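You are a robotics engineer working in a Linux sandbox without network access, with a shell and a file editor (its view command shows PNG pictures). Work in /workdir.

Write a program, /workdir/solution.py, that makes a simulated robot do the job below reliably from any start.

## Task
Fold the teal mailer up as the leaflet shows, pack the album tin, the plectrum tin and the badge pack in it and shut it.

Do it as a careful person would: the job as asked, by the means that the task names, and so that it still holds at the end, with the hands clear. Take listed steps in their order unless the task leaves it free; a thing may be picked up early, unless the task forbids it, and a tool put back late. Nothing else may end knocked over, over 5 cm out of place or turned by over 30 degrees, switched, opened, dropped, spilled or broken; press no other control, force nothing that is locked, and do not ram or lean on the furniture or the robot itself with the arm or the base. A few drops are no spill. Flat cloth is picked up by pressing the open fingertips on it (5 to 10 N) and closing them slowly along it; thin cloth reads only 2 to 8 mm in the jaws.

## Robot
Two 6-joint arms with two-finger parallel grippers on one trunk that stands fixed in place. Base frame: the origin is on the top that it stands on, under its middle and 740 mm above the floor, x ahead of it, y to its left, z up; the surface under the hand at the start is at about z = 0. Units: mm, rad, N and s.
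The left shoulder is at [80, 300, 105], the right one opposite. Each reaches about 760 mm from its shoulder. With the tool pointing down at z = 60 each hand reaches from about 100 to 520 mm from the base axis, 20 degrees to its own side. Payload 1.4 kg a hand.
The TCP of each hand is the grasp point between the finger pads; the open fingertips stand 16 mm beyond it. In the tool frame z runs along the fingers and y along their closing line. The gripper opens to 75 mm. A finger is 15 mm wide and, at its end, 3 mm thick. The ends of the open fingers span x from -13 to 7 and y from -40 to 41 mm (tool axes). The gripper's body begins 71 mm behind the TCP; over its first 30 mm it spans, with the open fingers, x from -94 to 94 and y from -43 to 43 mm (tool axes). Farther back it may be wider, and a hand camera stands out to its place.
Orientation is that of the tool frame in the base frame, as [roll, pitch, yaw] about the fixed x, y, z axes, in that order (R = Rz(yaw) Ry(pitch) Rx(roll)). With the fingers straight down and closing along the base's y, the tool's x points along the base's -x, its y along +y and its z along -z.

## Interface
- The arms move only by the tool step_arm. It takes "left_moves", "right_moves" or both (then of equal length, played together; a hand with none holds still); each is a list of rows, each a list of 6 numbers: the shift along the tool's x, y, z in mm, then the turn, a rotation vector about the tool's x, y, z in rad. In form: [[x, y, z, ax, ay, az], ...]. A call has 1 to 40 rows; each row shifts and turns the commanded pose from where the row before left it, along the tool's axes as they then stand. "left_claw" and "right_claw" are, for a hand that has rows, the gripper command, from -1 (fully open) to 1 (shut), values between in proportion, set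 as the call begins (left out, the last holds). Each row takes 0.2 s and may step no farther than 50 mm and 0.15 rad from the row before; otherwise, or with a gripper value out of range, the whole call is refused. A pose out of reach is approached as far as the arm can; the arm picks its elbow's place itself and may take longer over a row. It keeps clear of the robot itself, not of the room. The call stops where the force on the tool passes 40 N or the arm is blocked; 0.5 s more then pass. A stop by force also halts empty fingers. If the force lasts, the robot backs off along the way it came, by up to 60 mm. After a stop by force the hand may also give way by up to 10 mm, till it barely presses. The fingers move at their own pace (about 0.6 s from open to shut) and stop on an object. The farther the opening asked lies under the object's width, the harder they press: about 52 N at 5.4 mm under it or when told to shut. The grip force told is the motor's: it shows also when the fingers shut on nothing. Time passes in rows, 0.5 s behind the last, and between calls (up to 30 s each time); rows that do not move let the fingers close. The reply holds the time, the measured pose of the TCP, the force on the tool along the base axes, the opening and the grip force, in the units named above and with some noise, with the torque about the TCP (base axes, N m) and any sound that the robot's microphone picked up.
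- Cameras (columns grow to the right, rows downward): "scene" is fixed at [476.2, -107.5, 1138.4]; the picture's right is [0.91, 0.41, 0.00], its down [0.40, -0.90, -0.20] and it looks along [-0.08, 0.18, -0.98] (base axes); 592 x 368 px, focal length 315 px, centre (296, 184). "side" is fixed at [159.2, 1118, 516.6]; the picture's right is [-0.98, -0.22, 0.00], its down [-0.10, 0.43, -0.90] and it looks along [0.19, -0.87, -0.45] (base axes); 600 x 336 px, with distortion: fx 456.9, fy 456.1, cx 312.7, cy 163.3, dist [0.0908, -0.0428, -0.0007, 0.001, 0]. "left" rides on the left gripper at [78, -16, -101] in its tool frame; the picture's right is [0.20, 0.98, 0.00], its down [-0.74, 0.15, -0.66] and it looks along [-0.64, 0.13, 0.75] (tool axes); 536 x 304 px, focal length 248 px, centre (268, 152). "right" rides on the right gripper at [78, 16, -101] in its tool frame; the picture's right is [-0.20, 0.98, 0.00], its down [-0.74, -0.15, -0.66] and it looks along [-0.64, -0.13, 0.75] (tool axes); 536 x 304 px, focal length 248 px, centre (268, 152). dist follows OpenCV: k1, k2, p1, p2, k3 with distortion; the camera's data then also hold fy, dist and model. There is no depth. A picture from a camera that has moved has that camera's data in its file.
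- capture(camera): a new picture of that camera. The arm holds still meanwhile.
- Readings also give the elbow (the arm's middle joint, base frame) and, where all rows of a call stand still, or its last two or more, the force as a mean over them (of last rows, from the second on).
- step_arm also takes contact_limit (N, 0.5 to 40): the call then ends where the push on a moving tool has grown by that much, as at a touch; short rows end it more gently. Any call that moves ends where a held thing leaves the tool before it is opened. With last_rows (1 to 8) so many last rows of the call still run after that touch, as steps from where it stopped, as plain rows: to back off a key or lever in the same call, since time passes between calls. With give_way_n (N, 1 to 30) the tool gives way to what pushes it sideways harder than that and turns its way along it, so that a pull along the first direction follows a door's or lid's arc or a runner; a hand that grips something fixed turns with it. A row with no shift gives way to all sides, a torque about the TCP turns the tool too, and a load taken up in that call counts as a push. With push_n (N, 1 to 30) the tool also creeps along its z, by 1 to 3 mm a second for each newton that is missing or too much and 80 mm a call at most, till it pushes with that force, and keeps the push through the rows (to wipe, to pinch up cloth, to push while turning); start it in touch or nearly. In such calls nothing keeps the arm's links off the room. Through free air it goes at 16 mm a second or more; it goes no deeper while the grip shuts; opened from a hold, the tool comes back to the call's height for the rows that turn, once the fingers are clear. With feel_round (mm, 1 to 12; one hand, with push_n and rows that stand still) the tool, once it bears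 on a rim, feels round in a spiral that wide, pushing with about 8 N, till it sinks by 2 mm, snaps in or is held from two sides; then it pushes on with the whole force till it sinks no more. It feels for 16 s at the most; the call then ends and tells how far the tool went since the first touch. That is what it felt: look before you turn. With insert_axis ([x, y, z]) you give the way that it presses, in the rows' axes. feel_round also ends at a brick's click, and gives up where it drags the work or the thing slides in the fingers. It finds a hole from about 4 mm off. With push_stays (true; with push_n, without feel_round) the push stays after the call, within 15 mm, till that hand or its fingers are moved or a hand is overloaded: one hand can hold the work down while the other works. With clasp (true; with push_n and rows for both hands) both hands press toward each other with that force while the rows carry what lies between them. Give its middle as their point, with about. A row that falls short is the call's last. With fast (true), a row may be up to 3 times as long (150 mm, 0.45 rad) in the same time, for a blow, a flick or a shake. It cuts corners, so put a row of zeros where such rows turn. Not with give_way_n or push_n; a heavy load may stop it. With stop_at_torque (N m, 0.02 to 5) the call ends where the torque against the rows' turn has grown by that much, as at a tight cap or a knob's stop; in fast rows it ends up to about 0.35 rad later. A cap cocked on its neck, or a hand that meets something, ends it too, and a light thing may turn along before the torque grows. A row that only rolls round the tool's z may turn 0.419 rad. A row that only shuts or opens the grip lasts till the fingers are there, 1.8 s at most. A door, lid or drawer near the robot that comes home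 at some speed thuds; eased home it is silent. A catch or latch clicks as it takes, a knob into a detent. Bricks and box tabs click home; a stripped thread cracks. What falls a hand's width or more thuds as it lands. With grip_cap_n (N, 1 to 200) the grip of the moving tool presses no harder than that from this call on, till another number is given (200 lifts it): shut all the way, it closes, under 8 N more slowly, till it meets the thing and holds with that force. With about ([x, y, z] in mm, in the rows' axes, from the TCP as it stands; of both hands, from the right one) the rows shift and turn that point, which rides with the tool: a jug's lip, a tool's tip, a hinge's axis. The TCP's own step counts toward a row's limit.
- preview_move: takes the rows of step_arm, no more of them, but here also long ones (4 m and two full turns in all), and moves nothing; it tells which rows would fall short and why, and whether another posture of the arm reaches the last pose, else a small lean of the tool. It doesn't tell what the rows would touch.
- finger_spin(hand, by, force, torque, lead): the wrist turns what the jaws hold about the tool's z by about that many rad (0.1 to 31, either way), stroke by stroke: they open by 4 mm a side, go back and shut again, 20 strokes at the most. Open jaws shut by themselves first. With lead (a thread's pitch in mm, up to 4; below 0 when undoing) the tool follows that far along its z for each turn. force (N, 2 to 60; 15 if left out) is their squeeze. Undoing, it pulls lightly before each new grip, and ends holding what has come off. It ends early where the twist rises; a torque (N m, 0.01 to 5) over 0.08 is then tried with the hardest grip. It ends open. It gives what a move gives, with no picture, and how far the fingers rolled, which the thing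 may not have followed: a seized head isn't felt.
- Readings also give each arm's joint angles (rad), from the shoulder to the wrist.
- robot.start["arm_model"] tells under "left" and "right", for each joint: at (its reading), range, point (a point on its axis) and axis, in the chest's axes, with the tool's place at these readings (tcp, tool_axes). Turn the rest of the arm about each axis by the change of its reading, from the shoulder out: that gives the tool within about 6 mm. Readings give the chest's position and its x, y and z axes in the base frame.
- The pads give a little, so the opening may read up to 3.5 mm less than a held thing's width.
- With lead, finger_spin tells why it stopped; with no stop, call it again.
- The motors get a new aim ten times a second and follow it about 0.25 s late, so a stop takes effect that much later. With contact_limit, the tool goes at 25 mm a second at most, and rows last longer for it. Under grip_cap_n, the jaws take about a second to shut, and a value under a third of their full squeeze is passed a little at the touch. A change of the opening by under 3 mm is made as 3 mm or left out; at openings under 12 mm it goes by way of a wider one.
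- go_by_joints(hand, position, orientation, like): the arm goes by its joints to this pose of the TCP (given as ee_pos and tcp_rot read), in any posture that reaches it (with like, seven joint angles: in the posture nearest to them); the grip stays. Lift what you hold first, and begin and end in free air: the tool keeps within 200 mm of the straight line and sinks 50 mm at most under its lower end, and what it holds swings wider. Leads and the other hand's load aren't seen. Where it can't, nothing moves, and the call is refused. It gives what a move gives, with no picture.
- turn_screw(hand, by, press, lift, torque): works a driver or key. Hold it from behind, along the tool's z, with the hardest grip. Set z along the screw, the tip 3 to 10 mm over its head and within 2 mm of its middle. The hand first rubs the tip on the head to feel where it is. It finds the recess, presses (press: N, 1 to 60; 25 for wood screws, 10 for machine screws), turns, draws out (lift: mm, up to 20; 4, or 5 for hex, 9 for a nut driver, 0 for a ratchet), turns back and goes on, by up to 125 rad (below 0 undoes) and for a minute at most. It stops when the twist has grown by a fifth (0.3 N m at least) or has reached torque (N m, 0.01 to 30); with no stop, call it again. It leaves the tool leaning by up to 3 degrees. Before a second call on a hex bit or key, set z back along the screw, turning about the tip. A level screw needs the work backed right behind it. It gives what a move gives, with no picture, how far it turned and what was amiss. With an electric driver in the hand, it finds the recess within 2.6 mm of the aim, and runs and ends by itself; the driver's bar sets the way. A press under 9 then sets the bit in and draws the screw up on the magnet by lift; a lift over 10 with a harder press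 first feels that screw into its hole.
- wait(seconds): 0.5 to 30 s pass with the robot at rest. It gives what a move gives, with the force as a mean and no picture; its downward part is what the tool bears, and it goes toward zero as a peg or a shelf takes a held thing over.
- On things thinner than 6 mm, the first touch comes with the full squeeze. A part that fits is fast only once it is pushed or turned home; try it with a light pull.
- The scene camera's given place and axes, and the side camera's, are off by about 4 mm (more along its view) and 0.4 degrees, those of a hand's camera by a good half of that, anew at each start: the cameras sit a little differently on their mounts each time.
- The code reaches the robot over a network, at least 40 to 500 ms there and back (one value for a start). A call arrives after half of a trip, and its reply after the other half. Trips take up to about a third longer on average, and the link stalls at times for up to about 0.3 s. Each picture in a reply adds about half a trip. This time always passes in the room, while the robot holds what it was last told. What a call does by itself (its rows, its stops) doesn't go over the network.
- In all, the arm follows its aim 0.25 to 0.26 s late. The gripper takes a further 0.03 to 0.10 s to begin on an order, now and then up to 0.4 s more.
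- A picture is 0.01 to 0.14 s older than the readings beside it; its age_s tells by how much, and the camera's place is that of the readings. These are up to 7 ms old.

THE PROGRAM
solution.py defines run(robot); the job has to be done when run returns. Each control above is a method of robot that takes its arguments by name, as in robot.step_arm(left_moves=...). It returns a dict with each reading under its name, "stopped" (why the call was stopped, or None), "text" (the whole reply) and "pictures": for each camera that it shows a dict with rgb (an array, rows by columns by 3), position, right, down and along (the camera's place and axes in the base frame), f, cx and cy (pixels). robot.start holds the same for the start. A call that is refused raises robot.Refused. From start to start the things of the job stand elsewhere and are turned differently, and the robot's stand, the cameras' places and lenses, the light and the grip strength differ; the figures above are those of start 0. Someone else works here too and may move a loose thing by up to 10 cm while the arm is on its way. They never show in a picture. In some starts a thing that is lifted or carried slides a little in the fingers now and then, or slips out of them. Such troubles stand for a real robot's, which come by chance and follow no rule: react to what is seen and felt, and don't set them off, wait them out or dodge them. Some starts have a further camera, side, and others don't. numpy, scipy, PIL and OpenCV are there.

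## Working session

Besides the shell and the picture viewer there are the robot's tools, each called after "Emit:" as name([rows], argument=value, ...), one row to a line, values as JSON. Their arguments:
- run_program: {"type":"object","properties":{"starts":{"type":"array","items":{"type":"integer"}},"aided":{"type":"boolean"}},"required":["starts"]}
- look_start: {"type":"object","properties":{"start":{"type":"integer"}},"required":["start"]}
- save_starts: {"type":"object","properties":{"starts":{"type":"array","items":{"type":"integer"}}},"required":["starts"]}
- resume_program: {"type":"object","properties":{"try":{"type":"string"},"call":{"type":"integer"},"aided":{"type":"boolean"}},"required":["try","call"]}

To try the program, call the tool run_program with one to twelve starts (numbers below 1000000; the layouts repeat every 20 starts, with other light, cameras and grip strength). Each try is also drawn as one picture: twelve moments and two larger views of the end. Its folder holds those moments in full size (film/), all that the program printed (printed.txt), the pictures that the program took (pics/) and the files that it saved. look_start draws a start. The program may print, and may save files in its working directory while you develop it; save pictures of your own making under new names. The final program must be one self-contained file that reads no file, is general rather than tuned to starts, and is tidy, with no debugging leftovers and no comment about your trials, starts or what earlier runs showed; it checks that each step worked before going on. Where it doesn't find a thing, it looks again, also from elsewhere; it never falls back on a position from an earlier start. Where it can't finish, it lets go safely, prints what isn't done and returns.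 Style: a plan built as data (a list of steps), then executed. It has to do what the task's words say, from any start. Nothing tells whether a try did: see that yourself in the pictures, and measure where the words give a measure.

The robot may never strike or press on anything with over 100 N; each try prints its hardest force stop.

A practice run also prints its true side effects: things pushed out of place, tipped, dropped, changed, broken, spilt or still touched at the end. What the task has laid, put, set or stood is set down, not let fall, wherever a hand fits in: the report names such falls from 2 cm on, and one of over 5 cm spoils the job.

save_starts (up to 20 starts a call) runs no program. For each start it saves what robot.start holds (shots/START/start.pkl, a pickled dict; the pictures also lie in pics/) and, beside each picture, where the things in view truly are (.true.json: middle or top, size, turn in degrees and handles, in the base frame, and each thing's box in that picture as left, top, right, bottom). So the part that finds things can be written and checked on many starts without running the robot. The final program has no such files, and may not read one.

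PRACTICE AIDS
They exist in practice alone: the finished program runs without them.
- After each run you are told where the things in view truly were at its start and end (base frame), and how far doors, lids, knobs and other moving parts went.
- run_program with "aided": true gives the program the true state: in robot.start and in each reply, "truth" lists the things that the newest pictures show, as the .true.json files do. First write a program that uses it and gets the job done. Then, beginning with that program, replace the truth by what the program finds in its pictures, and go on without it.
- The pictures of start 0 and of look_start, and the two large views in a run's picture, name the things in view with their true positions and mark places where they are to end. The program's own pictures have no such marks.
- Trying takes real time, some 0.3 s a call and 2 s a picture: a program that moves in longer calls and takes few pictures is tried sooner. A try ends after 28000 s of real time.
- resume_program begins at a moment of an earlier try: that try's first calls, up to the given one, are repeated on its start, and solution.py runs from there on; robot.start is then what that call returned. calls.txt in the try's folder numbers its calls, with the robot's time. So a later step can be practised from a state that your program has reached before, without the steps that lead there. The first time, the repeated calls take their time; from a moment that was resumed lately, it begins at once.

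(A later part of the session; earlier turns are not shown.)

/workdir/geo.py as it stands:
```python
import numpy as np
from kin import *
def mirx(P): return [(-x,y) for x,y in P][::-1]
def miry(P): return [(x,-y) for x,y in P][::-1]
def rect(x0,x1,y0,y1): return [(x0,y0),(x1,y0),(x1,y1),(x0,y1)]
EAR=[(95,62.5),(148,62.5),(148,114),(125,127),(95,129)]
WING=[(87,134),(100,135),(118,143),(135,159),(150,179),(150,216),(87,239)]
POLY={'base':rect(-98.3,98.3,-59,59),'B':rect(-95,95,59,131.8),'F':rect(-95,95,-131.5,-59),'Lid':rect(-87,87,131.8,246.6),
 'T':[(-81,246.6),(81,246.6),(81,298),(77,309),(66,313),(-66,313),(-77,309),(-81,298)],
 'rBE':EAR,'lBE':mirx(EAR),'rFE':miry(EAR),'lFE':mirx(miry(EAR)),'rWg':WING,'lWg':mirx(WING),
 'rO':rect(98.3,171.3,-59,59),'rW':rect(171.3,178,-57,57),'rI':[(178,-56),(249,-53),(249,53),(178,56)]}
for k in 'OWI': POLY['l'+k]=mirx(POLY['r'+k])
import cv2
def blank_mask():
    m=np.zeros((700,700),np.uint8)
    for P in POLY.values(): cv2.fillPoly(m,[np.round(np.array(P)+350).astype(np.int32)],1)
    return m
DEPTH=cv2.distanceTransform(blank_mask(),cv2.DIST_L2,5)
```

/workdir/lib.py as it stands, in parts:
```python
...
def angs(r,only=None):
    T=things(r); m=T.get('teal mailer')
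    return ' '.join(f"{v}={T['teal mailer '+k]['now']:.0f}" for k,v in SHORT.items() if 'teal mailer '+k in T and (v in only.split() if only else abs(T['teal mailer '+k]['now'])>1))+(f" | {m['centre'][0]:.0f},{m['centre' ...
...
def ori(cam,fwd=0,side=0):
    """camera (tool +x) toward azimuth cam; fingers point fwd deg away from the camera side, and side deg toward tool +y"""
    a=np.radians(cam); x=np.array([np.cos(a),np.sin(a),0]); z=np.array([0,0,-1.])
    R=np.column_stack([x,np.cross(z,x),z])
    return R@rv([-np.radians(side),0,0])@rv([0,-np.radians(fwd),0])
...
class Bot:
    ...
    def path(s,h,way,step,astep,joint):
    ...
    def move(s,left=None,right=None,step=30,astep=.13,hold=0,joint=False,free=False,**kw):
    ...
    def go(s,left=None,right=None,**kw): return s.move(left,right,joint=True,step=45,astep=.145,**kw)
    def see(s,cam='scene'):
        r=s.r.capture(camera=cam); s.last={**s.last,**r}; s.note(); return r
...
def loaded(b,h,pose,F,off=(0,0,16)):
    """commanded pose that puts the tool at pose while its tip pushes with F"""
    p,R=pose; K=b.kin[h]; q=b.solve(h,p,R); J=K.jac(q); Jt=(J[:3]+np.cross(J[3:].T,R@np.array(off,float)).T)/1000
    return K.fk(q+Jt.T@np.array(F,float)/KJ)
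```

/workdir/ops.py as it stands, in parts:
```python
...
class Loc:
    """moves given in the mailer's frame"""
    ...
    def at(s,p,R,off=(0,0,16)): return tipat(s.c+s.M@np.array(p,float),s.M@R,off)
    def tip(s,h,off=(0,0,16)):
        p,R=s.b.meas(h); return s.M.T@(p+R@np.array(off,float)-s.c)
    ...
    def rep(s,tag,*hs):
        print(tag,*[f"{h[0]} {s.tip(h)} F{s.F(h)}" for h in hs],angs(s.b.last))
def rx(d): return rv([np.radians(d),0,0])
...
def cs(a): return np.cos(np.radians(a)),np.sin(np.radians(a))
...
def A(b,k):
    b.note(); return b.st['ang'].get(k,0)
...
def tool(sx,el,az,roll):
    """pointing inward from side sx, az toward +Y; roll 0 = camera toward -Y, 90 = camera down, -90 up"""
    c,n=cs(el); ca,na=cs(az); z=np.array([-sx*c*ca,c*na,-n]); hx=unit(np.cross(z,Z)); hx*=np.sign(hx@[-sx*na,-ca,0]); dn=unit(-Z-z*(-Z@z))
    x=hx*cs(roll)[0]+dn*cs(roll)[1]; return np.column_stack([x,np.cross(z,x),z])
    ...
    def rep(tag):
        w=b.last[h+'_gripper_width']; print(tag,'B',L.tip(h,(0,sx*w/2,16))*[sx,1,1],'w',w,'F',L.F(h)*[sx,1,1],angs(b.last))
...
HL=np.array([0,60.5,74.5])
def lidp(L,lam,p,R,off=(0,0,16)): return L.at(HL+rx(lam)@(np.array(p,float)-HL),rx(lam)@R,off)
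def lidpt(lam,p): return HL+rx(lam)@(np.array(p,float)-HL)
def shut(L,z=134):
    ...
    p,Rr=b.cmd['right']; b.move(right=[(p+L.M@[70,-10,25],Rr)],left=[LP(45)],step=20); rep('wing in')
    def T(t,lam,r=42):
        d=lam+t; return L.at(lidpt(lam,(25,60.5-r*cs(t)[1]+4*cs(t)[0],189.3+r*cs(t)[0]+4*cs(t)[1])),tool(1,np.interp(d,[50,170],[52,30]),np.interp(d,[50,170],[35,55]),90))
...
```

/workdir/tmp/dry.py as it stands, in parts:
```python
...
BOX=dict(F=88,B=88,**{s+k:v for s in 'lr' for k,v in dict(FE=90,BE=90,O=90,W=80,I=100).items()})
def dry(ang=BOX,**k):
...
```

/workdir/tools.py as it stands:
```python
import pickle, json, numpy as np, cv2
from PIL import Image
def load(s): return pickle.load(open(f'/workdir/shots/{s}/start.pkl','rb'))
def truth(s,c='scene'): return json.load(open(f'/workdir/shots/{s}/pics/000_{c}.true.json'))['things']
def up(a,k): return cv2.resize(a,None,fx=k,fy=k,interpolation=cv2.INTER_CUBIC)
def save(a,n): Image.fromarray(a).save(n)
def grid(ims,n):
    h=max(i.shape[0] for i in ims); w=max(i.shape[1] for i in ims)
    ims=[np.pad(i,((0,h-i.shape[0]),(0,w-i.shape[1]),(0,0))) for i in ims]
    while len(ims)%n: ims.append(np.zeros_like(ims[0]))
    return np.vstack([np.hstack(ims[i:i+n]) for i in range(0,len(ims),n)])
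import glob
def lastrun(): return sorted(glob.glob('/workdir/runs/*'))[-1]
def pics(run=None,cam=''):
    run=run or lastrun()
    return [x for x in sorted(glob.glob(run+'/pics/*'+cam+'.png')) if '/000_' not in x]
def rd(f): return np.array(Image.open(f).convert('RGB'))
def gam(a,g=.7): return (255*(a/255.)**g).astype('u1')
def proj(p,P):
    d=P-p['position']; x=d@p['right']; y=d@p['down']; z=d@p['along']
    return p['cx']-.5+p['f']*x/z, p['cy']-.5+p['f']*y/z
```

Emit:
resume_program(try="044_start0", call=314, aided=true)

```text
start 0: the program ran to its end; ended at 514 s after 34 calls; force stops 0; side effects: none; picture: runs/045_start0/film.png
truly, at the start (base frame, mm): teal mailer middle [213.0, 84.0, 2.0], turned -88.0 degrees; album tin middle [390.0, -226.0, 8.0], turned -145.0 degrees; teal mailer inside top [217.0, 84.0, 3.0], turned -88.0 degrees; plectrum tin middle [542.0, -287.0, 8.0], turned -101.0 degrees; badge pack middle [487.0, -135.0, 8.0], turned 1.0 degrees; teal mailer left lid wing middle [398.0, 205.0, 2.0], turned to 0.0 degrees (shut 90.0, open 0.0); teal mailer left back ear middle [302.0, 209.0, 2.0], turned to 0.0 degrees (shut 90.0, open 0.0); teal mailer left inner wall middle [205.0, 298.0, 2.0], turned to 0.0 degrees (shut 90.0, open 0.0); teal mailer left wall top middle [206.0, 259.0, 2.0], turned to 0.0 degrees (shut 90.0, open 0.0); teal mailer lid middle [402.0, 91.0, 2.0], turned to -0.0 degrees (shut 90.0, open 0.0); teal mailer left outer wall middle [208.0, 219.0, 2.0], turned to -0.0 degrees (shut 90.0, open 0.0); teal mailer tuck flap middle [492.0, 94.0, 2.0], turned to -0.0 degrees (shut 90.0, open 0.0); teal mailer back wall middle [308.0, 87.0, 2.0], turned to -0.0 degrees (shut 90.0, open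 0.0); teal mailer right inner wall middle [220.0, -130.0, 2.0], turned to 0.0 degrees (shut 90.0, open 0.0); teal mailer right lid wing middle [406.0, -23.0, 2.0], turned to 0.0 degrees (shut 90.0, open 0.0); teal mailer right wall top middle [219.0, -91.0, 2.0], turned to 0.0 degrees (shut 90.0, open 0.0)
truly, at the end (base frame, mm): teal mailer middle [309.0, -23.0, 2.0], turned -86.0 degrees; album tin middle [309.0, -19.0, 11.0], turned -176.0 degrees; teal mailer inside top [313.0, -23.0, 3.0], turned -86.0 degrees; plectrum tin middle [444.0, -318.0, 8.0], turned -177.0 degrees; badge pack middle [309.0, -21.0, 27.0], turned 4.0 degrees; teal mailer right lid wing middle [309.0, -111.0, 76.0], turned to 88.7 degrees (shut 90.0, open 0.0); teal mailer right wall top middle [315.0, -118.0, 75.0], turned to 81.4 degrees (shut 90.0, open 0.0); teal mailer tuck flap middle [233.0, -28.0, 136.0], turned to 10.7 degrees (shut 90.0, open 0.0); teal mailer lid middle [315.0, -23.0, 101.0], turned to 61.7 degrees (shut 90.0, open 0.0); teal mailer right inner wall middle [315.0, -115.0, 40.0], turned to 97.9 degrees (shut 90.0, open 0.0); teal mailer right outer wall middle [315.0, -122.0, 38.0], turned to 89.7 degrees (shut 90.0, open 0.0); teal mailer left wall top middle [303.0, 72.0, 75.0], turned to 81.2 degrees (shut 90.0, open 0.0); teal mailer right back ear middle [347.0, -116.0, 36.0], turned to 89.5 degrees (shut 90.0, open 0.0); teal mailer left lid wing middle [298.0, 57.0, 77.0], turned to 103.1 degrees (shut 90.0, open 0.0); teal mailer left outer wall middle [303.0, 75.0, 38.0], turned to 89.7 degrees (shut 90.0, open 0.0); teal mailer front wall middle [250.0, -27.0, 38.0], turned to 89.5 degrees (shut 90.0, open 0.0)
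truly, parts that move: teal mailer left lid wing turns from 90 (shut) to 0 (open) degrees: 0 at the start, 0 to 172 on the way, 103.1 at the end; teal mailer left back ear turns from 90 (shut) to 0 (open) degrees: 0 at the start, 0 to 89.5 on the way, 89.5 at the end; teal mailer left inner wall turns from 90 (shut) to 0 (open) degrees: 0 at the start, 0 to 99.1 on the way, 98.2 at the end; teal mailer left wall top turns from 90 (shut) to 0 (open) degrees: 0 at the start, 0 to 81.2 on the way, 81.2 at the end; teal mailer lid turns from 90 (shut) to 0 (open) degrees: -0 at the start, -3.7 to 87.9 on the way, 61.7 at the end; teal mailer left outer wall turns from 90 (shut) to 0 (open) degrees: -0 at the start, -0 to 89.7 on the way, 89.7 at the end; teal mailer tuck flap turns from 90 (shut) to 0 (open) degrees: -0 at the start, -0 to 28.5 on the way, 10.7 at the end; teal mailer back wall turns from 90 (shut) to 0 (open) degrees: -0 at the start, -0 to 91.1 on the way, 91 at the end
[3.3 5.4 1.8] B=91 lWg=15 | 317,4,4 -86 t2
90 [ 94.2  28.4 133.9] w 74.8 F [5.1 4.5 0.5] lWg=65 | 317,4,4 -87 t2
135 [ 57.4  26.1 131.8] w 75.0 F [ 2.9 -4.  -1.5] Lid=-0 lWg=130 | 318,3,2 -87 t0
pinch [ 56.1  24.8 133.2] w 5.3 F [3.4 3.1 0.2] Lid=-4 lWg=172 | 318,3,2 -87 t0
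wing l [-57.3  59.9 133.4] [-0.9  2.4  0.4] r [ 83.8  26.7 131.7] [ 3.3  0.6 -0.4] Lid=-4 lWg=172 rWg=102 | 318,-3,2 -84 t0
20 l [-55.8  39.9 136.8] [-1.6  3.6  4.9] r [ 81.2   7.5 114.5] [3.4 3.4 0.5] Lid=13 lWg=172 rWg=107 | 322,-5,2 -82 t0
40 l [-52.6  24.3 132.8] [-2.2  4.1  4.3] r [80.9 -5.3 91.5] [2.5 4.7 1.2] Lid=34 lWg=172 rWg=111 | 326,-8,2 -82 t0
wing in l [-51.8  20.3 130.6] [-0.6  2.2  3.1] r [144.8 -19.  115.9] [-3.9 -2.1 -2.6] Lid=40 lWg=172 rWg=88 | 326,-9,3 -82 t1
  CLOSE right (-12, 'T', 5, 7) t 486.3
('T', 50) l [-51.4  19.1 129.2] [1.3 1.9 1.1] r [ 19.4 -47.3 179. ] [-1.5  3.1  4.9] B=91 Lid=41 T=28 lWg=172 rWg=88 | 325,-9,2 -83 t0
('T', 90) l [-51.3  18.8 128.7] [ 0.1 -0.   1.8] r [ 13.  -31.6 170.2] [-1.9  5.3  7.5] B=91 Lid=42 T=28 lWg=172 rWg=88 | 325,-9,2 -83 t0
('T', 122) l [-51.6  19.2 128.5] [-0.7  1.9  2.5] r [ 11.1 -15.  164.7] [-0.4 -0.4  5.5] B=91 Lid=42 T=25 lWg=172 rWg=88 | 326,-8,2 -83 t0
in l [-51.8   8.2 114.7] [0.2 2.7 2.6] r [ 11.5 -26.5 128. ] [0.4 0.2 6.3] B=91 Lid=62 T=15 lWg=172 rWg=89 | 327,-8,2 -83 t0
top l [-49.6   4.6 115.1] [0.2 0.3 2.8] r [ 32.1 -19.1 121. ] [-1.8  4.   2.8] B=91 Lid=62 T=15 lWg=172 rWg=89 | 321,-12,2 -85 t0
open l [-53.6   4.7 108.6] [ 0.8 -0.6 -0.3] r [ 31.1 -18.2 122.3] [-0.3  1.9  2.1] B=91 Lid=61 T=15 lWg=138 rWg=89 | 320,-12,2 -85 t0
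out l [-123.7   -8.8  125.6] [3.1 4.  0.4] r [ 30.9 -17.7 122.8] [-0.2  4.4  2.5] B=91 Lid=60 T=15 lWg=103 rWg=89 | 320,-12,2 -86 t0
72 l [-188.5  -21.3  148.9] [ 1.4 -1.8 -2.3] r [ 28.5 -16.9 117. ] [-1.5  4.4  2.8] B=91 Lid=63 T=15 lWg=103 rWg=89 | 320,-12,2 -86 t0
80 l [-188.6  -21.2  149. ] [ 2.  -1.2 -2.4] r [ 27.6 -20.1 105.3] [-1.7  5.1  4.5] B=91 Lid=71 T=15 lWg=103 rWg=89 | 320,-12,2 -86 t0
88 l [-188.6  -21.2  149.1] [ 0.9 -2.3 -2.6] r [ 27.1 -23.6  93.2] [-1.2  3.1  3. ] B=91 Lid=79 T=15 lWg=103 rWg=89 | 320,-12,2 -86 t0
press l [-188.7  -21.   149.3] [-0.1 -1.5 -2.2] r [ 35.4 -35.5  77.8] [ 2.3 -2.3 11.9] B=91 Lid=88 T=11 lWg=103 rWg=89 | 313,-19,2 -86 t0
off l [-188.7  -20.7  149.8] [ 0.  -0.8 -2.3] r [121.1 -58.7 156. ] [-1.3 -0.7 -2.4] Lid=62 T=11 lWg=103 rWg=89 | 309,-23,2 -86 t0
B=91 F=90 Lid=62 T=11 lO=90 lW=81 lI=98 lWg=103 rBE=90 rW=81 rI=98 rWg=89 | 309,-23,2 -86 t0
```

```bash
cd /workdir; grep -n "" runs/045_start0/calls.txt | sed -n 1,400p | tail -34 | head -18
python - <<'E'
s=open('/workdir/ops.py').read()
i=s.index("    def T(t,lam,r=42)")
s=s[:i]+'''def shut2(L,z=134):
    b=L.b; R,off,_,Y0=b.st['left_wing']; rep=lambda t: print(t,'l',L.tip('left'),L.F('left'),'r',L.tip('right'),L.F('right'),angs(b.last,'B Lid T lWg rWg'))
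    LP=lambda lam: b.st['LP'][lam]
    def T(t,lam,r=54,F=4.5):
        d=lam+t; n=np.array([0,-cs(d)[0],-cs(d)[1]])
        pose=L.at(lidpt(lam,(25,60.5-r*cs(t)[1]+3*cs(t)[0],189.3+r*cs(t)[0]+3*cs(t)[1])),tool(1,np.interp(d,[50,170],[55,30]),np.interp(d,[50,170],[30,55]),90))
        return loaded(b,'right',pose,L.M@n*F)
    lam=A(b,'Lid')
    b.go(right=[L.at((150,-60,215),tool(1,40,35,90)),L.at((25,-40,225),tool(1,42,30,90))]); b.move(right=[T(-10,lam,54,0)])
    for tt in ((10,30,50),(70,90),(105,122)): b.move(right=[T(t,lam) for t in tt],step=14); rep(('T',tt[-1]))
    p,Rl=b.cmd['left']; Hh=L.c+L.M@HL
    def LP(l,dY=0,dX=0,dz=0):
        r=L.M@rx(l-lam)@L.M.T; return Hh+r@(p-Hh)+L.M@rx(l)@[dX,dY,dz],r@Rl
    b.move(left=[LP(l) for l in (46,52,58,64)],right=[T(120,l,r) for l,r in ((46,54),(52,50),(58,45),(64,40))],step=25); rep('in'); b.see('right'); b.see('side')
    R3=tool(1,55,40,90); p2,Rr=b.cmd['right']
    b.move(right=[(p2+L.M@[0,-50,25],Rr),L.at((30,-65,160),R3),L.at(lidpt(45,(30,64,170)),R3),L.at(lidpt(64,(30,64,170)),R3)],step=20); rep('top')
    b.move(left=[LP(64,8)],left_claw=.45,hold=3); rep('open')
    b.move(left=[LP(64,8,-70,25)],step=15); rep('out')
    b.go(left=[L.at((-190,-20,150),tool(-1,40,20,90))])
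    for l,F in ((72,3),(80,4),(88,5),(90,12),(90,18)): b.move(right=[loaded(b,'right',L.at(lidpt(l,(30,63,170)),R3),-F*Z)],step=8); rep(l)
    b.move(right=[L.at(lidpt(90,(30,64,170)),R3),L.at((30,-40,100),R3),L.at((120,-60,160),R3)],step=10); rep('off')
'''
open('/workdir/ops.py','w').write(s)
E
cat > solution.py <<'E'
import sys
sys.path.insert(0,'/workdir')
from ops import *
def run(robot):
    b=Bot(robot,'045'); L=Loc(b); shut2(L); b.see('side'); robot.wait(seconds=10); print(angs(b.see()))
E
```

```text
315:315 462.6 s capture
316:316 464.6 s step_arm
317:317 465.8 s step_arm
318:318 467.6 s step_arm
319:319 468.9 s step_arm
320:320 470.3 s step_arm
321:321 471.9 s step_arm
322:322 473.3 s step_arm
323:323 474.4 s step_arm
324:324 474.5 s capture
325:325 477.9 s step_arm
326:326 479.2 s step_arm
327:327 482.1 s step_arm
328:328 483.5 s step_arm
329:329 484.9 s step_arm
330:330 486.3 s step_arm
331:331 488.3 s step_arm
332:332 490.1 s step_arm
```

Emit:
resume_program(try="045_start0", call=330, aided=true)

```text
start 0: the program crashed; ended at 501 s after 11 calls; force stops 0; side effects: mo box lid is still touched; mo box left dust is still touched; mo box left roll is still touched; picture: runs/046_start0/film.png
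truly, at the start (base frame, mm): teal mailer middle [213.0, 84.0, 2.0], turned -88.0 degrees; album tin middle [390.0, -226.0, 8.0], turned -145.0 degrees; teal mailer inside top [217.0, 84.0, 3.0], turned -88.0 degrees; plectrum tin middle [542.0, -287.0, 8.0], turned -101.0 degrees; badge pack middle [487.0, -135.0, 8.0], turned 1.0 degrees; teal mailer left lid wing middle [398.0, 205.0, 2.0], turned to 0.0 degrees (shut 90.0, open 0.0); teal mailer left back ear middle [302.0, 209.0, 2.0], turned to 0.0 degrees (shut 90.0, open 0.0); teal mailer left inner wall middle [205.0, 298.0, 2.0], turned to 0.0 degrees (shut 90.0, open 0.0); teal mailer left wall top middle [206.0, 259.0, 2.0], turned to 0.0 degrees (shut 90.0, open 0.0); teal mailer lid middle [402.0, 91.0, 2.0], turned to -0.0 degrees (shut 90.0, open 0.0); teal mailer left outer wall middle [208.0, 219.0, 2.0], turned to -0.0 degrees (shut 90.0, open 0.0); teal mailer tuck flap middle [492.0, 94.0, 2.0], turned to -0.0 degrees (shut 90.0, open 0.0); teal mailer back wall middle [308.0, 87.0, 2.0], turned to -0.0 degrees (shut 90.0, open 0.0); teal mailer right inner wall middle [220.0, -130.0, 2.0], turned to 0.0 degrees (shut 90.0, open 0.0); teal mailer right lid wing middle [406.0, -23.0, 2.0], turned to 0.0 degrees (shut 90.0, open 0.0); teal mailer right wall top middle [219.0, -91.0, 2.0], turned to 0.0 degrees (shut 90.0, open 0.0)
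truly, at the end (base frame, mm): teal mailer middle [339.0, -4.0, 2.0], turned -79.0 degrees; plectrum tin middle [444.0, -318.0, 8.0], turned -177.0 degrees; badge pack middle [338.0, -3.0, 27.0], turned 11.0 degrees; teal mailer left lid wing middle [326.0, 59.0, 84.0], turned to 145.8 degrees (shut 90.0, open 0.0); teal mailer left wall top middle [321.0, 89.0, 75.0], turned to 81.2 degrees (shut 90.0, open 0.0); teal mailer left outer wall middle [320.0, 92.0, 38.0], turned to 89.7 degrees (shut 90.0, open 0.0); teal mailer tuck flap middle [265.0, -19.0, 106.0], turned to 53.4 degrees (shut 90.0, open 0.0); teal mailer lid middle [344.0, -3.0, 98.0], turned to 64.5 degrees (shut 90.0, open 0.0); teal mailer right lid wing middle [351.0, -91.0, 73.0], turned to 88.8 degrees (shut 90.0, open 0.0); teal mailer right wall top middle [358.0, -98.0, 75.0], turned to 81.4 degrees (shut 90.0, open 0.0); teal mailer front wall middle [281.0, -16.0, 38.0], turned to 89.4 degrees (shut 90.0, open 0.0); teal mailer back wall middle [396.0, 7.0, 38.0], turned to 91.0 degrees (shut 90.0, open 0.0); teal mailer right inner wall middle [357.0, -94.0, 40.0], turned to 97.9 degrees (shut 90.0, open 0.0); teal mailer right outer wall middle [358.0, -101.0, 38.0], turned to 89.7 degrees (shut 90.0, open 0.0); teal mailer right back ear middle [389.0, -91.0, 36.0], turned to 89.5 degrees (shut 90.0, open 0.0)
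truly, parts that move: teal mailer left lid wing turns from 90 (shut) to 0 (open) degrees: 0 at the start, 0 to 172 on the way, 145.8 at the end; teal mailer left back ear turns from 90 (shut) to 0 (open) degrees: 0 at the start, 0 to 89.5 on the way, 89.5 at the end; teal mailer left inner wall turns from 90 (shut) to 0 (open) degrees: 0 at the start, 0 to 99 on the way, 98.2 at the end; teal mailer left wall top turns from 90 (shut) to 0 (open) degrees: 0 at the start, 0 to 81.2 on the way, 81.2 at the end; teal mailer lid turns from 90 (shut) to 0 (open) degrees: -0 at the start, -3.7 to 66.3 on the way, 64.5 at the end; teal mailer left outer wall turns from 90 (shut) to 0 (open) degrees: -0 at the start, -0 to 89.7 on the way, 89.7 at the end; teal mailer tuck flap turns from 90 (shut) to 0 (open) degrees: -0 at the start, -0 to 105.7 on the way, 53.4 at the end; teal mailer back wall turns from 90 (shut) to 0 (open) degrees: -0 at the start, -0 to 91.1 on the way, 91 at the end
('T', 50) l [-59.5  15.8 128.8] [0.1 0.6 1.5] r [ 28.1 -63.9 166.9] [-0.4  2.8  6.6] B=91 Lid=42 T=41 lWg=172 rWg=88 | 325,-8,2 -83 t0
('T', 90) l [-59.8  16.5 128.5] [1.4 2.  2.4] r [ 28.3 -50.3 132.6] [-1.1  1.7  5.7] B=91 Lid=42 T=86 lWg=172 rWg=88 | 326,-8,2 -83 t0
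('T', 122) l [-62.9  23.6 129.1] [1.2 1.8 1.7] r [ 29.4 -24.4 121.6] [-0.2 -4.2  3.1] B=91 Lid=42 T=106 lWg=172 rWg=88 | 338,-4,2 -79 t0
in l [-66.8  16.9 113.5] [-1.5  2.5  6. ] r [ 29.4 -31.8  95. ] [0.4 0.2 0.9] B=91 Lid=66 T=85 lWg=172 rWg=89 | 350,0,4 -77 t2
top l [-63.4  11.4 112.3] [-0.6  1.8  5. ] r [ 32.  -19.  122.4] [-1.4  4.6  2.3] B=91 Lid=66 T=54 lWg=172 rWg=89 | 342,-4,3 -79 t1
open l [-65.1   9.  110.4] [ 2.2  0.4 -1.4] r [ 31.  -17.6 122.9] [-1.1  3.3  2. ] B=91 Lid=64 T=53 lWg=146 rWg=89 | 339,-4,2 -79 t0
IK left 32 [284.4 134.8 115.2] [2.7 0.7 0.  1.  0.7 0.7]
Traceback (most recent call last):
  File "solution.py", line 5, in run
    b=Bot(robot,'045'); L=Loc(b); shut2(L); b.see('side'); robot.wait(seconds=10); print(angs(b.see()))
                                  ~~~~~^^^
  File "/workdir/ops.py", line 285, in shut2
    b.move(left=[LP(64,8,-70,25)],step=15); rep('out')
    ~~~~~~^^^^^^^^^^^^^^^^^^^^^^^^^^^^^^^^
  File "/workdir/lib.py", line 77, in move
    P={h:s.path(h,w,step,astep,joint) for h,w in zip(H,(left,right)) if w is not None}
         ~~~~~~^^^^^^^^^^^^^^^^^^^^^^
  File "/workdir/lib.py", line 63, in path
    p1=np.array(p1,float); q1=s.solve(h,p1,R1)
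                              ~~~~~~~^^^^^^^^^
  File "/workdir/lib.py", line 58, in solve
    if best[1]>25: raise RuntimeError('unreachable')
                   ^^^^^^^^^^^^^^^^^^^^^^^^^^^^^^^^^
RuntimeError: unreachable
```

```bash
cd /workdir; python - <<'E'
s=open('/workdir/ops.py').read()
i=s.index("def shut2")
s=s[:i]+'''def shut2(L,z=134,X=25,r=48):
    b=L.b; rep=lambda t: print(t,'l',L.tip('left'),L.F('left'),'r',L.tip('right'),L.F('right'),b.last['right_gripper_width'],angs(b.last,'Lid T lWg rWg'))
    def onT(t,lam,r): return lidpt(lam,(X,60.5-r*cs(t)[1]+2*cs(t)[0],189.3+r*cs(t)[0]+2*cs(t)[1]))
    def onL(lam,r,X=X): return lidpt(lam,(X,62.5,189.3-r))
    def RR(t,f=35): return rx(t)@ori(0,f)
    fo=(0,37.5*np.sign(RR(0)[:,1]@[0,-1,0]),16)
    def T(t,lam,r,F=4.5):
        d=lam+t; n=np.array([0,-cs(d)[0],-cs(d)[1]])
        return loaded(b,'right',L.at(onT(t,lam,r),RR(np.interp(d,[50,125],[15,0]),np.interp(d,[50,125],[45,35])),fo),L.M@n*F,fo)
    def V(t,lam,F=3):
        a,c=onT(t,lam,r),onL(lam,r); d=c-a
        return loaded(b,'right',L.at((a+c)/2,RR(np.degrees(np.arctan2(d[2],d[1])))),-F*Z),1-np.linalg.norm(d)/37.5
    lam=A(b,'Lid')
    b.go(right=[L.at((150,-70,205),RR(20,50),fo),L.at((X,-45,215),RR(15,48),fo)],right_claw=-1); b.move(right=[T(-5,lam,54,0)])
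    for tt in ((10,30,50),(65,82)): b.move(right=[T(t,lam,54) for t in tt],step=14); rep(('T',tt[-1]))
    for t in (90,100,112,124): p,c=V(t,lam); b.move(right=[p],right_claw=c,step=8,hold=1); rep(('V',t))
    p,Rl=b.cmd['left']; LP=lambda dY=0,dX=0,dz=0: (p+L.M@rx(lam)@[dX,dY,dz],Rl)
    b.move(left=[LP(4)],left_claw=.35,hold=3); rep('open')
    b.move(left=[LP(4,-60,20)],step=15); rep('out')
    R3=tool(-1,50,25,90); b.go(left=[L.at((-130,-20,160),R3)])
    for ll in ((50,55),(60,65)): b.move(right=[V(124,l,4)[0] for l in ll],step=8); rep(('in',ll[-1]))
    b.see('left'); b.see('side')
    b.move(left=[L.at(onL(45,30,-55),R3),loaded(b,'left',L.at(onL(66,30,-55),R3),-4*Z)],step=15); rep('top')
    b.move(right=[V(124,65,0)[0]],right_claw=-1,hold=3); rep('open')
    p,R=b.cmd['right']; b.move(right=[(p+L.M@[40,-25,55],R),(p+L.M@[130,-35,60],R)]); rep('away')
    for l,F in ((72,4),(80,5),(88,6),(90,12),(90,18)): b.move(left=[loaded(b,'left',L.at(onL(l,30,-55),R3),-F*Z)],step=8); rep(l)
    b.move(left=[L.at(onL(90,30,-55),R3),L.at((-55,-30,110),R3),L.at((-150,-40,160),R3)],step=10); rep('off')
'''
open('/workdir/ops.py','w').write(s)
E
cat > tmp/t.py <<'E'
from dry import *
b=dry({**BOX,'Lid':41,'T':11,'rWg':88,'lWg':172},c=(326,-9),yaw=-82); L=Loc(b)
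b.move(left=[lidp(L,45,(-55,61,134),tool(-1,20,0,90))],right=[L.at((144,-19,119),tool(1,30,15,70))])
shut2(L)
E
cd tmp; python t.py | grep -v " l \["
```

```text
  CLOSE right (6, 'T', 8, 10) t 1
```

Emit:
resume_program(try="045_start0", call=330, aided=true)

```text
start 0: the program ran to its end; ended at 538 s after 28 calls; force stops 0; side effects: none; picture: runs/047_start0/film.png
truly, at the start (base frame, mm): teal mailer middle [213.0, 84.0, 2.0], turned -88.0 degrees; album tin middle [390.0, -226.0, 8.0], turned -145.0 degrees; teal mailer inside top [217.0, 84.0, 3.0], turned -88.0 degrees; plectrum tin middle [542.0, -287.0, 8.0], turned -101.0 degrees; badge pack middle [487.0, -135.0, 8.0], turned 1.0 degrees; teal mailer left lid wing middle [398.0, 205.0, 2.0], turned to 0.0 degrees (shut 90.0, open 0.0); teal mailer left back ear middle [302.0, 209.0, 2.0], turned to 0.0 degrees (shut 90.0, open 0.0); teal mailer left inner wall middle [205.0, 298.0, 2.0], turned to 0.0 degrees (shut 90.0, open 0.0); teal mailer left wall top middle [206.0, 259.0, 2.0], turned to 0.0 degrees (shut 90.0, open 0.0); teal mailer lid middle [402.0, 91.0, 2.0], turned to -0.0 degrees (shut 90.0, open 0.0); teal mailer left outer wall middle [208.0, 219.0, 2.0], turned to -0.0 degrees (shut 90.0, open 0.0); teal mailer tuck flap middle [492.0, 94.0, 2.0], turned to -0.0 degrees (shut 90.0, open 0.0); teal mailer back wall middle [308.0, 87.0, 2.0], turned to -0.0 degrees (shut 90.0, open 0.0); teal mailer right inner wall middle [220.0, -130.0, 2.0], turned to 0.0 degrees (shut 90.0, open 0.0); teal mailer right lid wing middle [406.0, -23.0, 2.0], turned to 0.0 degrees (shut 90.0, open 0.0); teal mailer right wall top middle [219.0, -91.0, 2.0], turned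 to 0.0 degrees (shut 90.0, open 0.0)
truly, at the end (base frame, mm): teal mailer middle [328.0, -11.0, 2.0], turned -81.0 degrees; album tin middle [327.0, -9.0, 11.0], turned -172.0 degrees; plectrum tin middle [444.0, -318.0, 8.0], turned -177.0 degrees; teal mailer left wall top middle [313.0, 83.0, 75.0], turned to 81.2 degrees (shut 90.0, open 0.0); teal mailer right wall top middle [342.0, -105.0, 75.0], turned to 81.4 degrees (shut 90.0, open 0.0); teal mailer left outer wall middle [313.0, 86.0, 38.0], turned to 89.7 degrees (shut 90.0, open 0.0); teal mailer left inner wall middle [314.0, 79.0, 40.0], turned to 98.2 degrees (shut 90.0, open 0.0); teal mailer left lid wing middle [317.0, 69.0, 46.0], turned to 103.1 degrees (shut 90.0, open 0.0); teal mailer right outer wall middle [342.0, -109.0, 38.0], turned to 89.7 degrees (shut 90.0, open 0.0); teal mailer right inner wall middle [341.0, -102.0, 40.0], turned to 97.9 degrees (shut 90.0, open 0.0); teal mailer lid middle [328.0, -11.0, 72.0], turned to 91.5 degrees (shut 90.0, open 0.0); teal mailer front wall middle [269.0, -20.0, 38.0], turned to 89.3 degrees (shut 90.0, open 0.0); teal mailer tuck flap middle [272.0, -20.0, 37.0], turned to 88.2 degrees (shut 90.0, open 0.0); teal mailer back wall middle [385.0, -3.0, 38.0], turned to 90.8 degrees (shut 90.0, open 0.0)
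truly, parts that move: teal mailer left lid wing turns from 90 (shut) to 0 (open) degrees: 0 at the start, 0 to 172 on the way, 103.1 at the end; teal mailer left back ear turns from 90 (shut) to 0 (open) degrees: 0 at the start, 0 to 0 on the way, 0 at the end; teal mailer left inner wall turns from 90 (shut) to 0 (open) degrees: 0 at the start, 0 to 98.2 on the way, 98.2 at the end; teal mailer left wall top turns from 90 (shut) to 0 (open) degrees: 0 at the start, 0 to 81.2 on the way, 81.2 at the end; teal mailer lid turns from 90 (shut) to 0 (open) degrees: -0 at the start, -0 to 91.5 on the way, 91.5 at the end; teal mailer left outer wall turns from 90 (shut) to 0 (open) degrees: -0 at the start, -0 to 89.7 on the way, 89.7 at the end; teal mailer tuck flap turns from 90 (shut) to 0 (open) degrees: -0 at the start, -0 to 118.6 on the way, 88.2 at the end; teal mailer back wall turns from 90 (shut) to 0 (open) degrees: -0 at the start, -0 to 91.1 on the way, 90.8 at the end
25,-8,2 -83 t0
('T', 82) l [-60.1  15.8 128.5] [2.  2.  2.5] r [ 30.  -16.8 136.5] [ 1.1 -4.2  2.1] 75.0 Lid=42 T=82 lWg=172 rWg=88 | 327,-8,2 -82 t0
('V', 90) l [-60.3  16.2 128.6] [0.9 2.2 1.7] r [ 27.4 -20.7 132.7] [ 0.4 -3.5  2.4] 70.4 Lid=42 T=79 lWg=172 rWg=88 | 328,-8,2 -82 t0
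('V', 100) l [-60.4  16.4 128.5] [0.5 1.1 2.6] r [ 26.7 -17.4 128.2] [-0.3  3.1  5.2] 65.3 Lid=42 T=91 lWg=172 rWg=88 | 328,-8,2 -82 t0
('V', 112) l [-60.2  16.6 128.8] [0.3 1.5 2. ] r [ 26.7 -13.8 126.6] [0.2 2.1 4.8] 55.4 Lid=42 T=103 lWg=172 rWg=88 | 328,-7,2 -82 t0
('V', 124) l [-60.2  16.6 128.8] [1.1 1.8 2. ] r [ 27.   -9.3 122.6] [-0.   1.4  1.7] 49.2 Lid=42 T=117 lWg=172 rWg=88 | 328,-8,2 -82 t0
open l [-62.7  16.3 122.1] [-0.2 -1.7  0.1] r [ 27.3  -8.4 122.6] [0.8 2.  4.5] 47.4 Lid=42 T=119 lWg=141 rWg=88 | 328,-8,2 -82 t0
out l [-122.9    7.3  139.2] [3.  1.6 0.8] r [ 27.3  -8.3 122.6] [0.3 1.6 5. ] 47.4 Lid=42 T=119 lWg=129 rWg=88 | 328,-8,2 -82 t0
('in', 55) l [-129.9  -20.8  159.6] [-0.9 -1.1 -1.9] r [ 27.  -18.7 101.3] [-0.7  2.1  6.5] 47.4 Lid=58 T=118 lWg=129 rWg=89 | 328,-8,2 -82 t0
('in', 65) l [-129.8  -20.9  159.8] [-1.4 -2.2 -2.3] r [ 27.  -23.3  83.5] [1.  1.  3.5] 47.6 Lid=71 T=116 lWg=120 rWg=89 | 329,-8,2 -82 t0
top l [-61.5 -15.2 110.3] [1.4 2.9 6.4] r [ 28.  -23.7  82.9] [0.3 0.7 4.6] 49.5 Lid=75 T=114 lWg=103 rWg=89 | 330,-7,2 -82 t0
open l [-61.4 -15.3 110.2] [0.9 2.9 6.2] r [ 27.8 -16.4  92.3] [2.5 0.1 0.8] 75.0 Lid=76 T=110 lWg=103 rWg=89 | 330,-8,2 -82 t0
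away l [-59.7 -16.6 110.1] [0.  1.5 4.5] r [155.7 -49.6 151.2] [-1.4  0.6 -0.5] 75.0 Lid=76 T=101 lWg=103 rWg=89 | 328,-10,2 -82 t0
72 l [-61.4 -20.9  98. ] [2.  1.5 3.9] r [155.8 -49.5 151.1] [-1.8  1.1 -0.3] 75.0 Lid=84 T=96 lWg=103 rWg=89 | 326,-8,2 -82 t0
80 l [-62.4 -24.   87.3] [2.  3.3 4.9] r [155.8 -49.5 151.1] [-1.3  1.  -1. ] 75.0 Lid=91 T=88 lWg=103 rWg=89 | 325,-8,2 -81 t0
88 l [-61.8 -25.2  86.4] [-3.  -0.7 13.7] r [155.9 -49.5 151.1] [-1.3  1.2  0.2] 75.0 Lid=91 T=88 lWg=103 rWg=89 | 325,-8,2 -81 t0
90 l [-62.  -26.6  82.8] [-3.2 -0.9 18.8] r [155.9 -49.5 151.2] [-1.4  1.1  0.1] 75.0 Lid=91 T=88 lWg=103 rWg=89 | 325,-8,2 -81 t0
90 l [-65.4 -29.3  77.9] [-0.5 -0.9 23.4] r [156.  -49.5 151.2] [-1.4  0.6 -0.3] 75.0 Lid=91 T=88 lWg=103 rWg=89 | 325,-8,2 -81 t0
off l [-149.5  -41.   155.8] [ 1.2 -0.1 -2.6] r [156.1 -49.5 151.2] [-0.7  0.9 -0.4] 75.0 Lid=92 T=88 lWg=103 rWg=89 | 328,-11,2 -81 t0
B=91 F=89 Lid=92 T=88 lO=90 lW=81 lI=98 lWg=103 rO=90 rW=81 rI=98 rWg=89 | 328,-11,2 -81 t0
```

```bash
cd /workdir; grep -n "NOTE\|SOUND" runs/047_start0/printed.txt; cp ops.py tmp/ops_047.py
```

```text
(no output)
```

View /workdir/runs/047_start0/film.png

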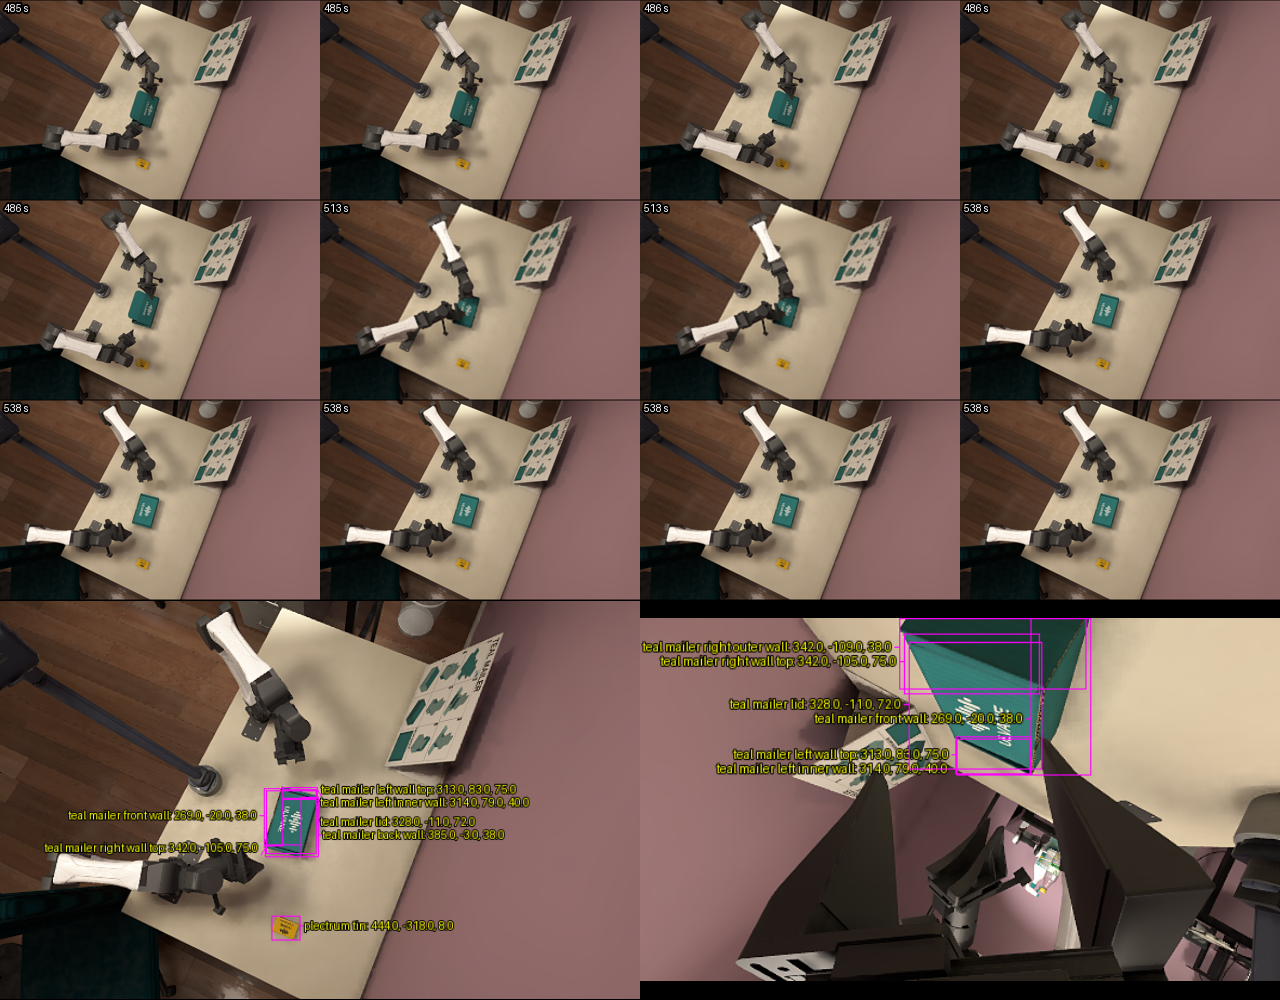

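```bash
cd /workdir; python - <<'E'
from tools import *
np.set_printoptions(precision=2,suppress=True,linewidth=170)
for s in range(20):
    d=load(s); o=f'{s} '
    for c in ('scene','left','right'):
        p=d['pictures'][c]; o+=f"{c} {p['rgb'].shape[:2]} f{p['f']:.0f} {'D' if 'dist' in p else ''} "
    p=d['pictures']['scene']; print(o,np.array(p['position']).round(),np.array(p['along']), d['arm_model']['left']['point'][0], d['chest position'])
print(list(load(0)['pictures']['left']), load(0)['arm_model']['left'])
save(grid([cv2.resize(load(s)['pictures']['scene']['rgb'],(400,250),interpolation=cv2.INTER_AREA) for s in range(20)],4),'tmp/a.png')
E
```

```text
0 scene (368, 592) f315  left (304, 536) f248  right (304, 536) f248   [ 476. -108. 1138.] [-0.08  0.18 -0.98] [60.0, 300.0, -40.9] [-0.0, -0.1, 105.0]
1 scene (368, 592) f418  left (304, 536) f248  right (304, 536) f248   [  60.  436. 1151.] [ 0.31 -0.23 -0.92] [60.0, 300.0, -40.9] [0.1, -0.2, 105.1]
2 scene (368, 592) f424  left (304, 536) f248  right (304, 536) f248   [  10.  261. 1107.] [ 0.31 -0.1  -0.95] [60.0, 300.0, -40.9] [-0.0, 0.0, 105.0]
3 scene (368, 592) f258  left (304, 536) f248  right (304, 536) f248   [ 306.   61. 1186.] [ 0.04 -0.01 -1.  ] [60.0, 300.0, -40.9] [0.0, -0.1, 105.1]
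4 scene (368, 592) f387  left (304, 536) f248  right (304, 536) f248   [ -88.  -13. 1171.] [ 0.31  0.07 -0.95] [60.0, 300.0, -40.9] [0.0, 0.0, 104.9]
5 scene (368, 592) f416  left (304, 536) f248  right (304, 536) f248   [  77.   28. 1141.] [ 0.23  0.06 -0.97] [60.0, 300.0, -40.9] [0.1, -0.1, 104.8]
6 scene (368, 592) f428  left (304, 536) f248  right (304, 536) f248   [  49.  376. 1127.] [ 0.34 -0.25 -0.91] [60.0, 300.0, -40.9] [-0.0, 0.1, 105.1]
7 scene (368, 592) f506  left (304, 536) f248  right (304, 536) f248   [ -62.  145. 1425.] [ 0.29  0.02 -0.96] [60.0, 300.0, -40.9] [-0.2, -0.0, 105.1]
8 scene (368, 592) f506  left (304, 536) f248  right (304, 536) f248   [-210.  241. 1134.] [ 0.37 -0.   -0.93] [60.0, 300.0, -40.9] [-0.2, -0.1, 105.0]
9 scene (368, 592) f506  left (304, 536) f248  right (304, 536) f248   [-152.  247. 1502.] [ 0.32 -0.03 -0.95] [60.0, 300.0, -40.9] [0.1, 0.0, 104.9]
10 scene (368, 592) f282  left (304, 536) f248  right (304, 536) f248   [ 335.   41. 1161.] [ 0.    0.07 -1.  ] [60.0, 300.0, -40.9] [0.1, 0.0, 105.0]
11 scene (368, 592) f294  left (304, 536) f248  right (304, 536) f248   [ 481.  280. 1149.] [ 0.04 -0.14 -0.99] [60.0, 300.0, -40.9] [-0.1, 0.0, 105.0]
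12 scene (368, 592) f275  left (304, 536) f248  right (304, 536) f248   [ 203.   -4. 1165.] [ 0.06  0.09 -0.99] [60.0, 300.0, -40.9] [-0.1, 0.1, 105.1]
13 scene (368, 592) f246  left (304, 536) f248  right (304, 536) f248   [ 311.   92. 1199.] [-0.04 -0.01 -1.  ] [60.0, 300.0, -40.9] [-0.0, -0.0, 105.0]
14 scene (368, 592) f506  left (304, 536) f248  right (304, 536) f248   [-296. -152. 1454.] [ 0.38  0.17 -0.91] [60.0, 300.0, -40.9] [-0.2, 0.0, 105.0]
15 scene (368, 592) f451  left (304, 536) f248  right (304, 536) f248   [  36.  252. 1182.] [ 0.3  -0.1  -0.95] [60.0, 300.0, -40.9] [-0.0, 0.0, 105.1]
16 scene (368, 592) f442  left (304, 536) f248  right (304, 536) f248   [ 394.   -4. 1168.] [-0.09  0.11 -0.99] [60.0, 300.0, -40.9] [0.0, -0.1, 105.0]
17 scene (368, 592) f402  left (304, 536) f248  right (304, 536) f248   [ 315.  112. 1170.] [ 0.07 -0.06 -1.  ] [60.0, 300.0, -40.9] [0.0, -0.2, 105.1]
18 scene (368, 592) f294  left (304, 536) f248  right (304, 536) f248   [ 202.   35. 1151.] [ 0.16  0.05 -0.99] [60.0, 300.0, -40.9] [0.0, -0.2, 105.2]
19 scene (368, 592) f357  left (304, 536) f248  right (304, 536) f248   [ 287.   36. 1172.] [ 0.12  0.15 -0.98] [60.0, 300.0, -40.9] [-0.0, 0.1, 105.0]
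['position', 'right', 'down', 'along', 'f', 'cx', 'cy', 'age_s', 'rgb'] {'at': [0.00803, 0.43843, 0.0, 1.33413, 1.36939, 1.55875, 0.01222], 'range': [[-2.58309, 3.01942], [-1.53589, 2.05949], [0.0, 0.0], [0.03491, 3.05433], [-1.53589, 1.53589], [0.03491, 3.10669], [-2.05949, 2.05949]], 'point': [[60.0, 300.0, -40.9], [80.0, 299.8, 0.0], [80.0, 299.8, 0.0], [192.1, 298.9, 239.1], [444.1, 296.9, 248.8], [483.6, 296.6, 174.7], [444.1, 296.5, 139.5]], 'axis': [[0.0, 0.0, -1.0], [0.008, 1.0, 0.0], [0.0, 0.0, 0.0], [0.008, 1.0, 0.0], [0.008, 1.0, 0.0], [1.0, -0.008, -0.0003], [0.0004, 0.012, 0.9999]], 'slides': [False, False, False, False, False, False, False], 'tcp': [400.0, 294.7, 8.5], 'tool_axes': [[-1.0, -0.0043, 0.0005], [-0.0043, 0.9999, -0.012], [-0.0004, -0.012, -0.9999]]}
```

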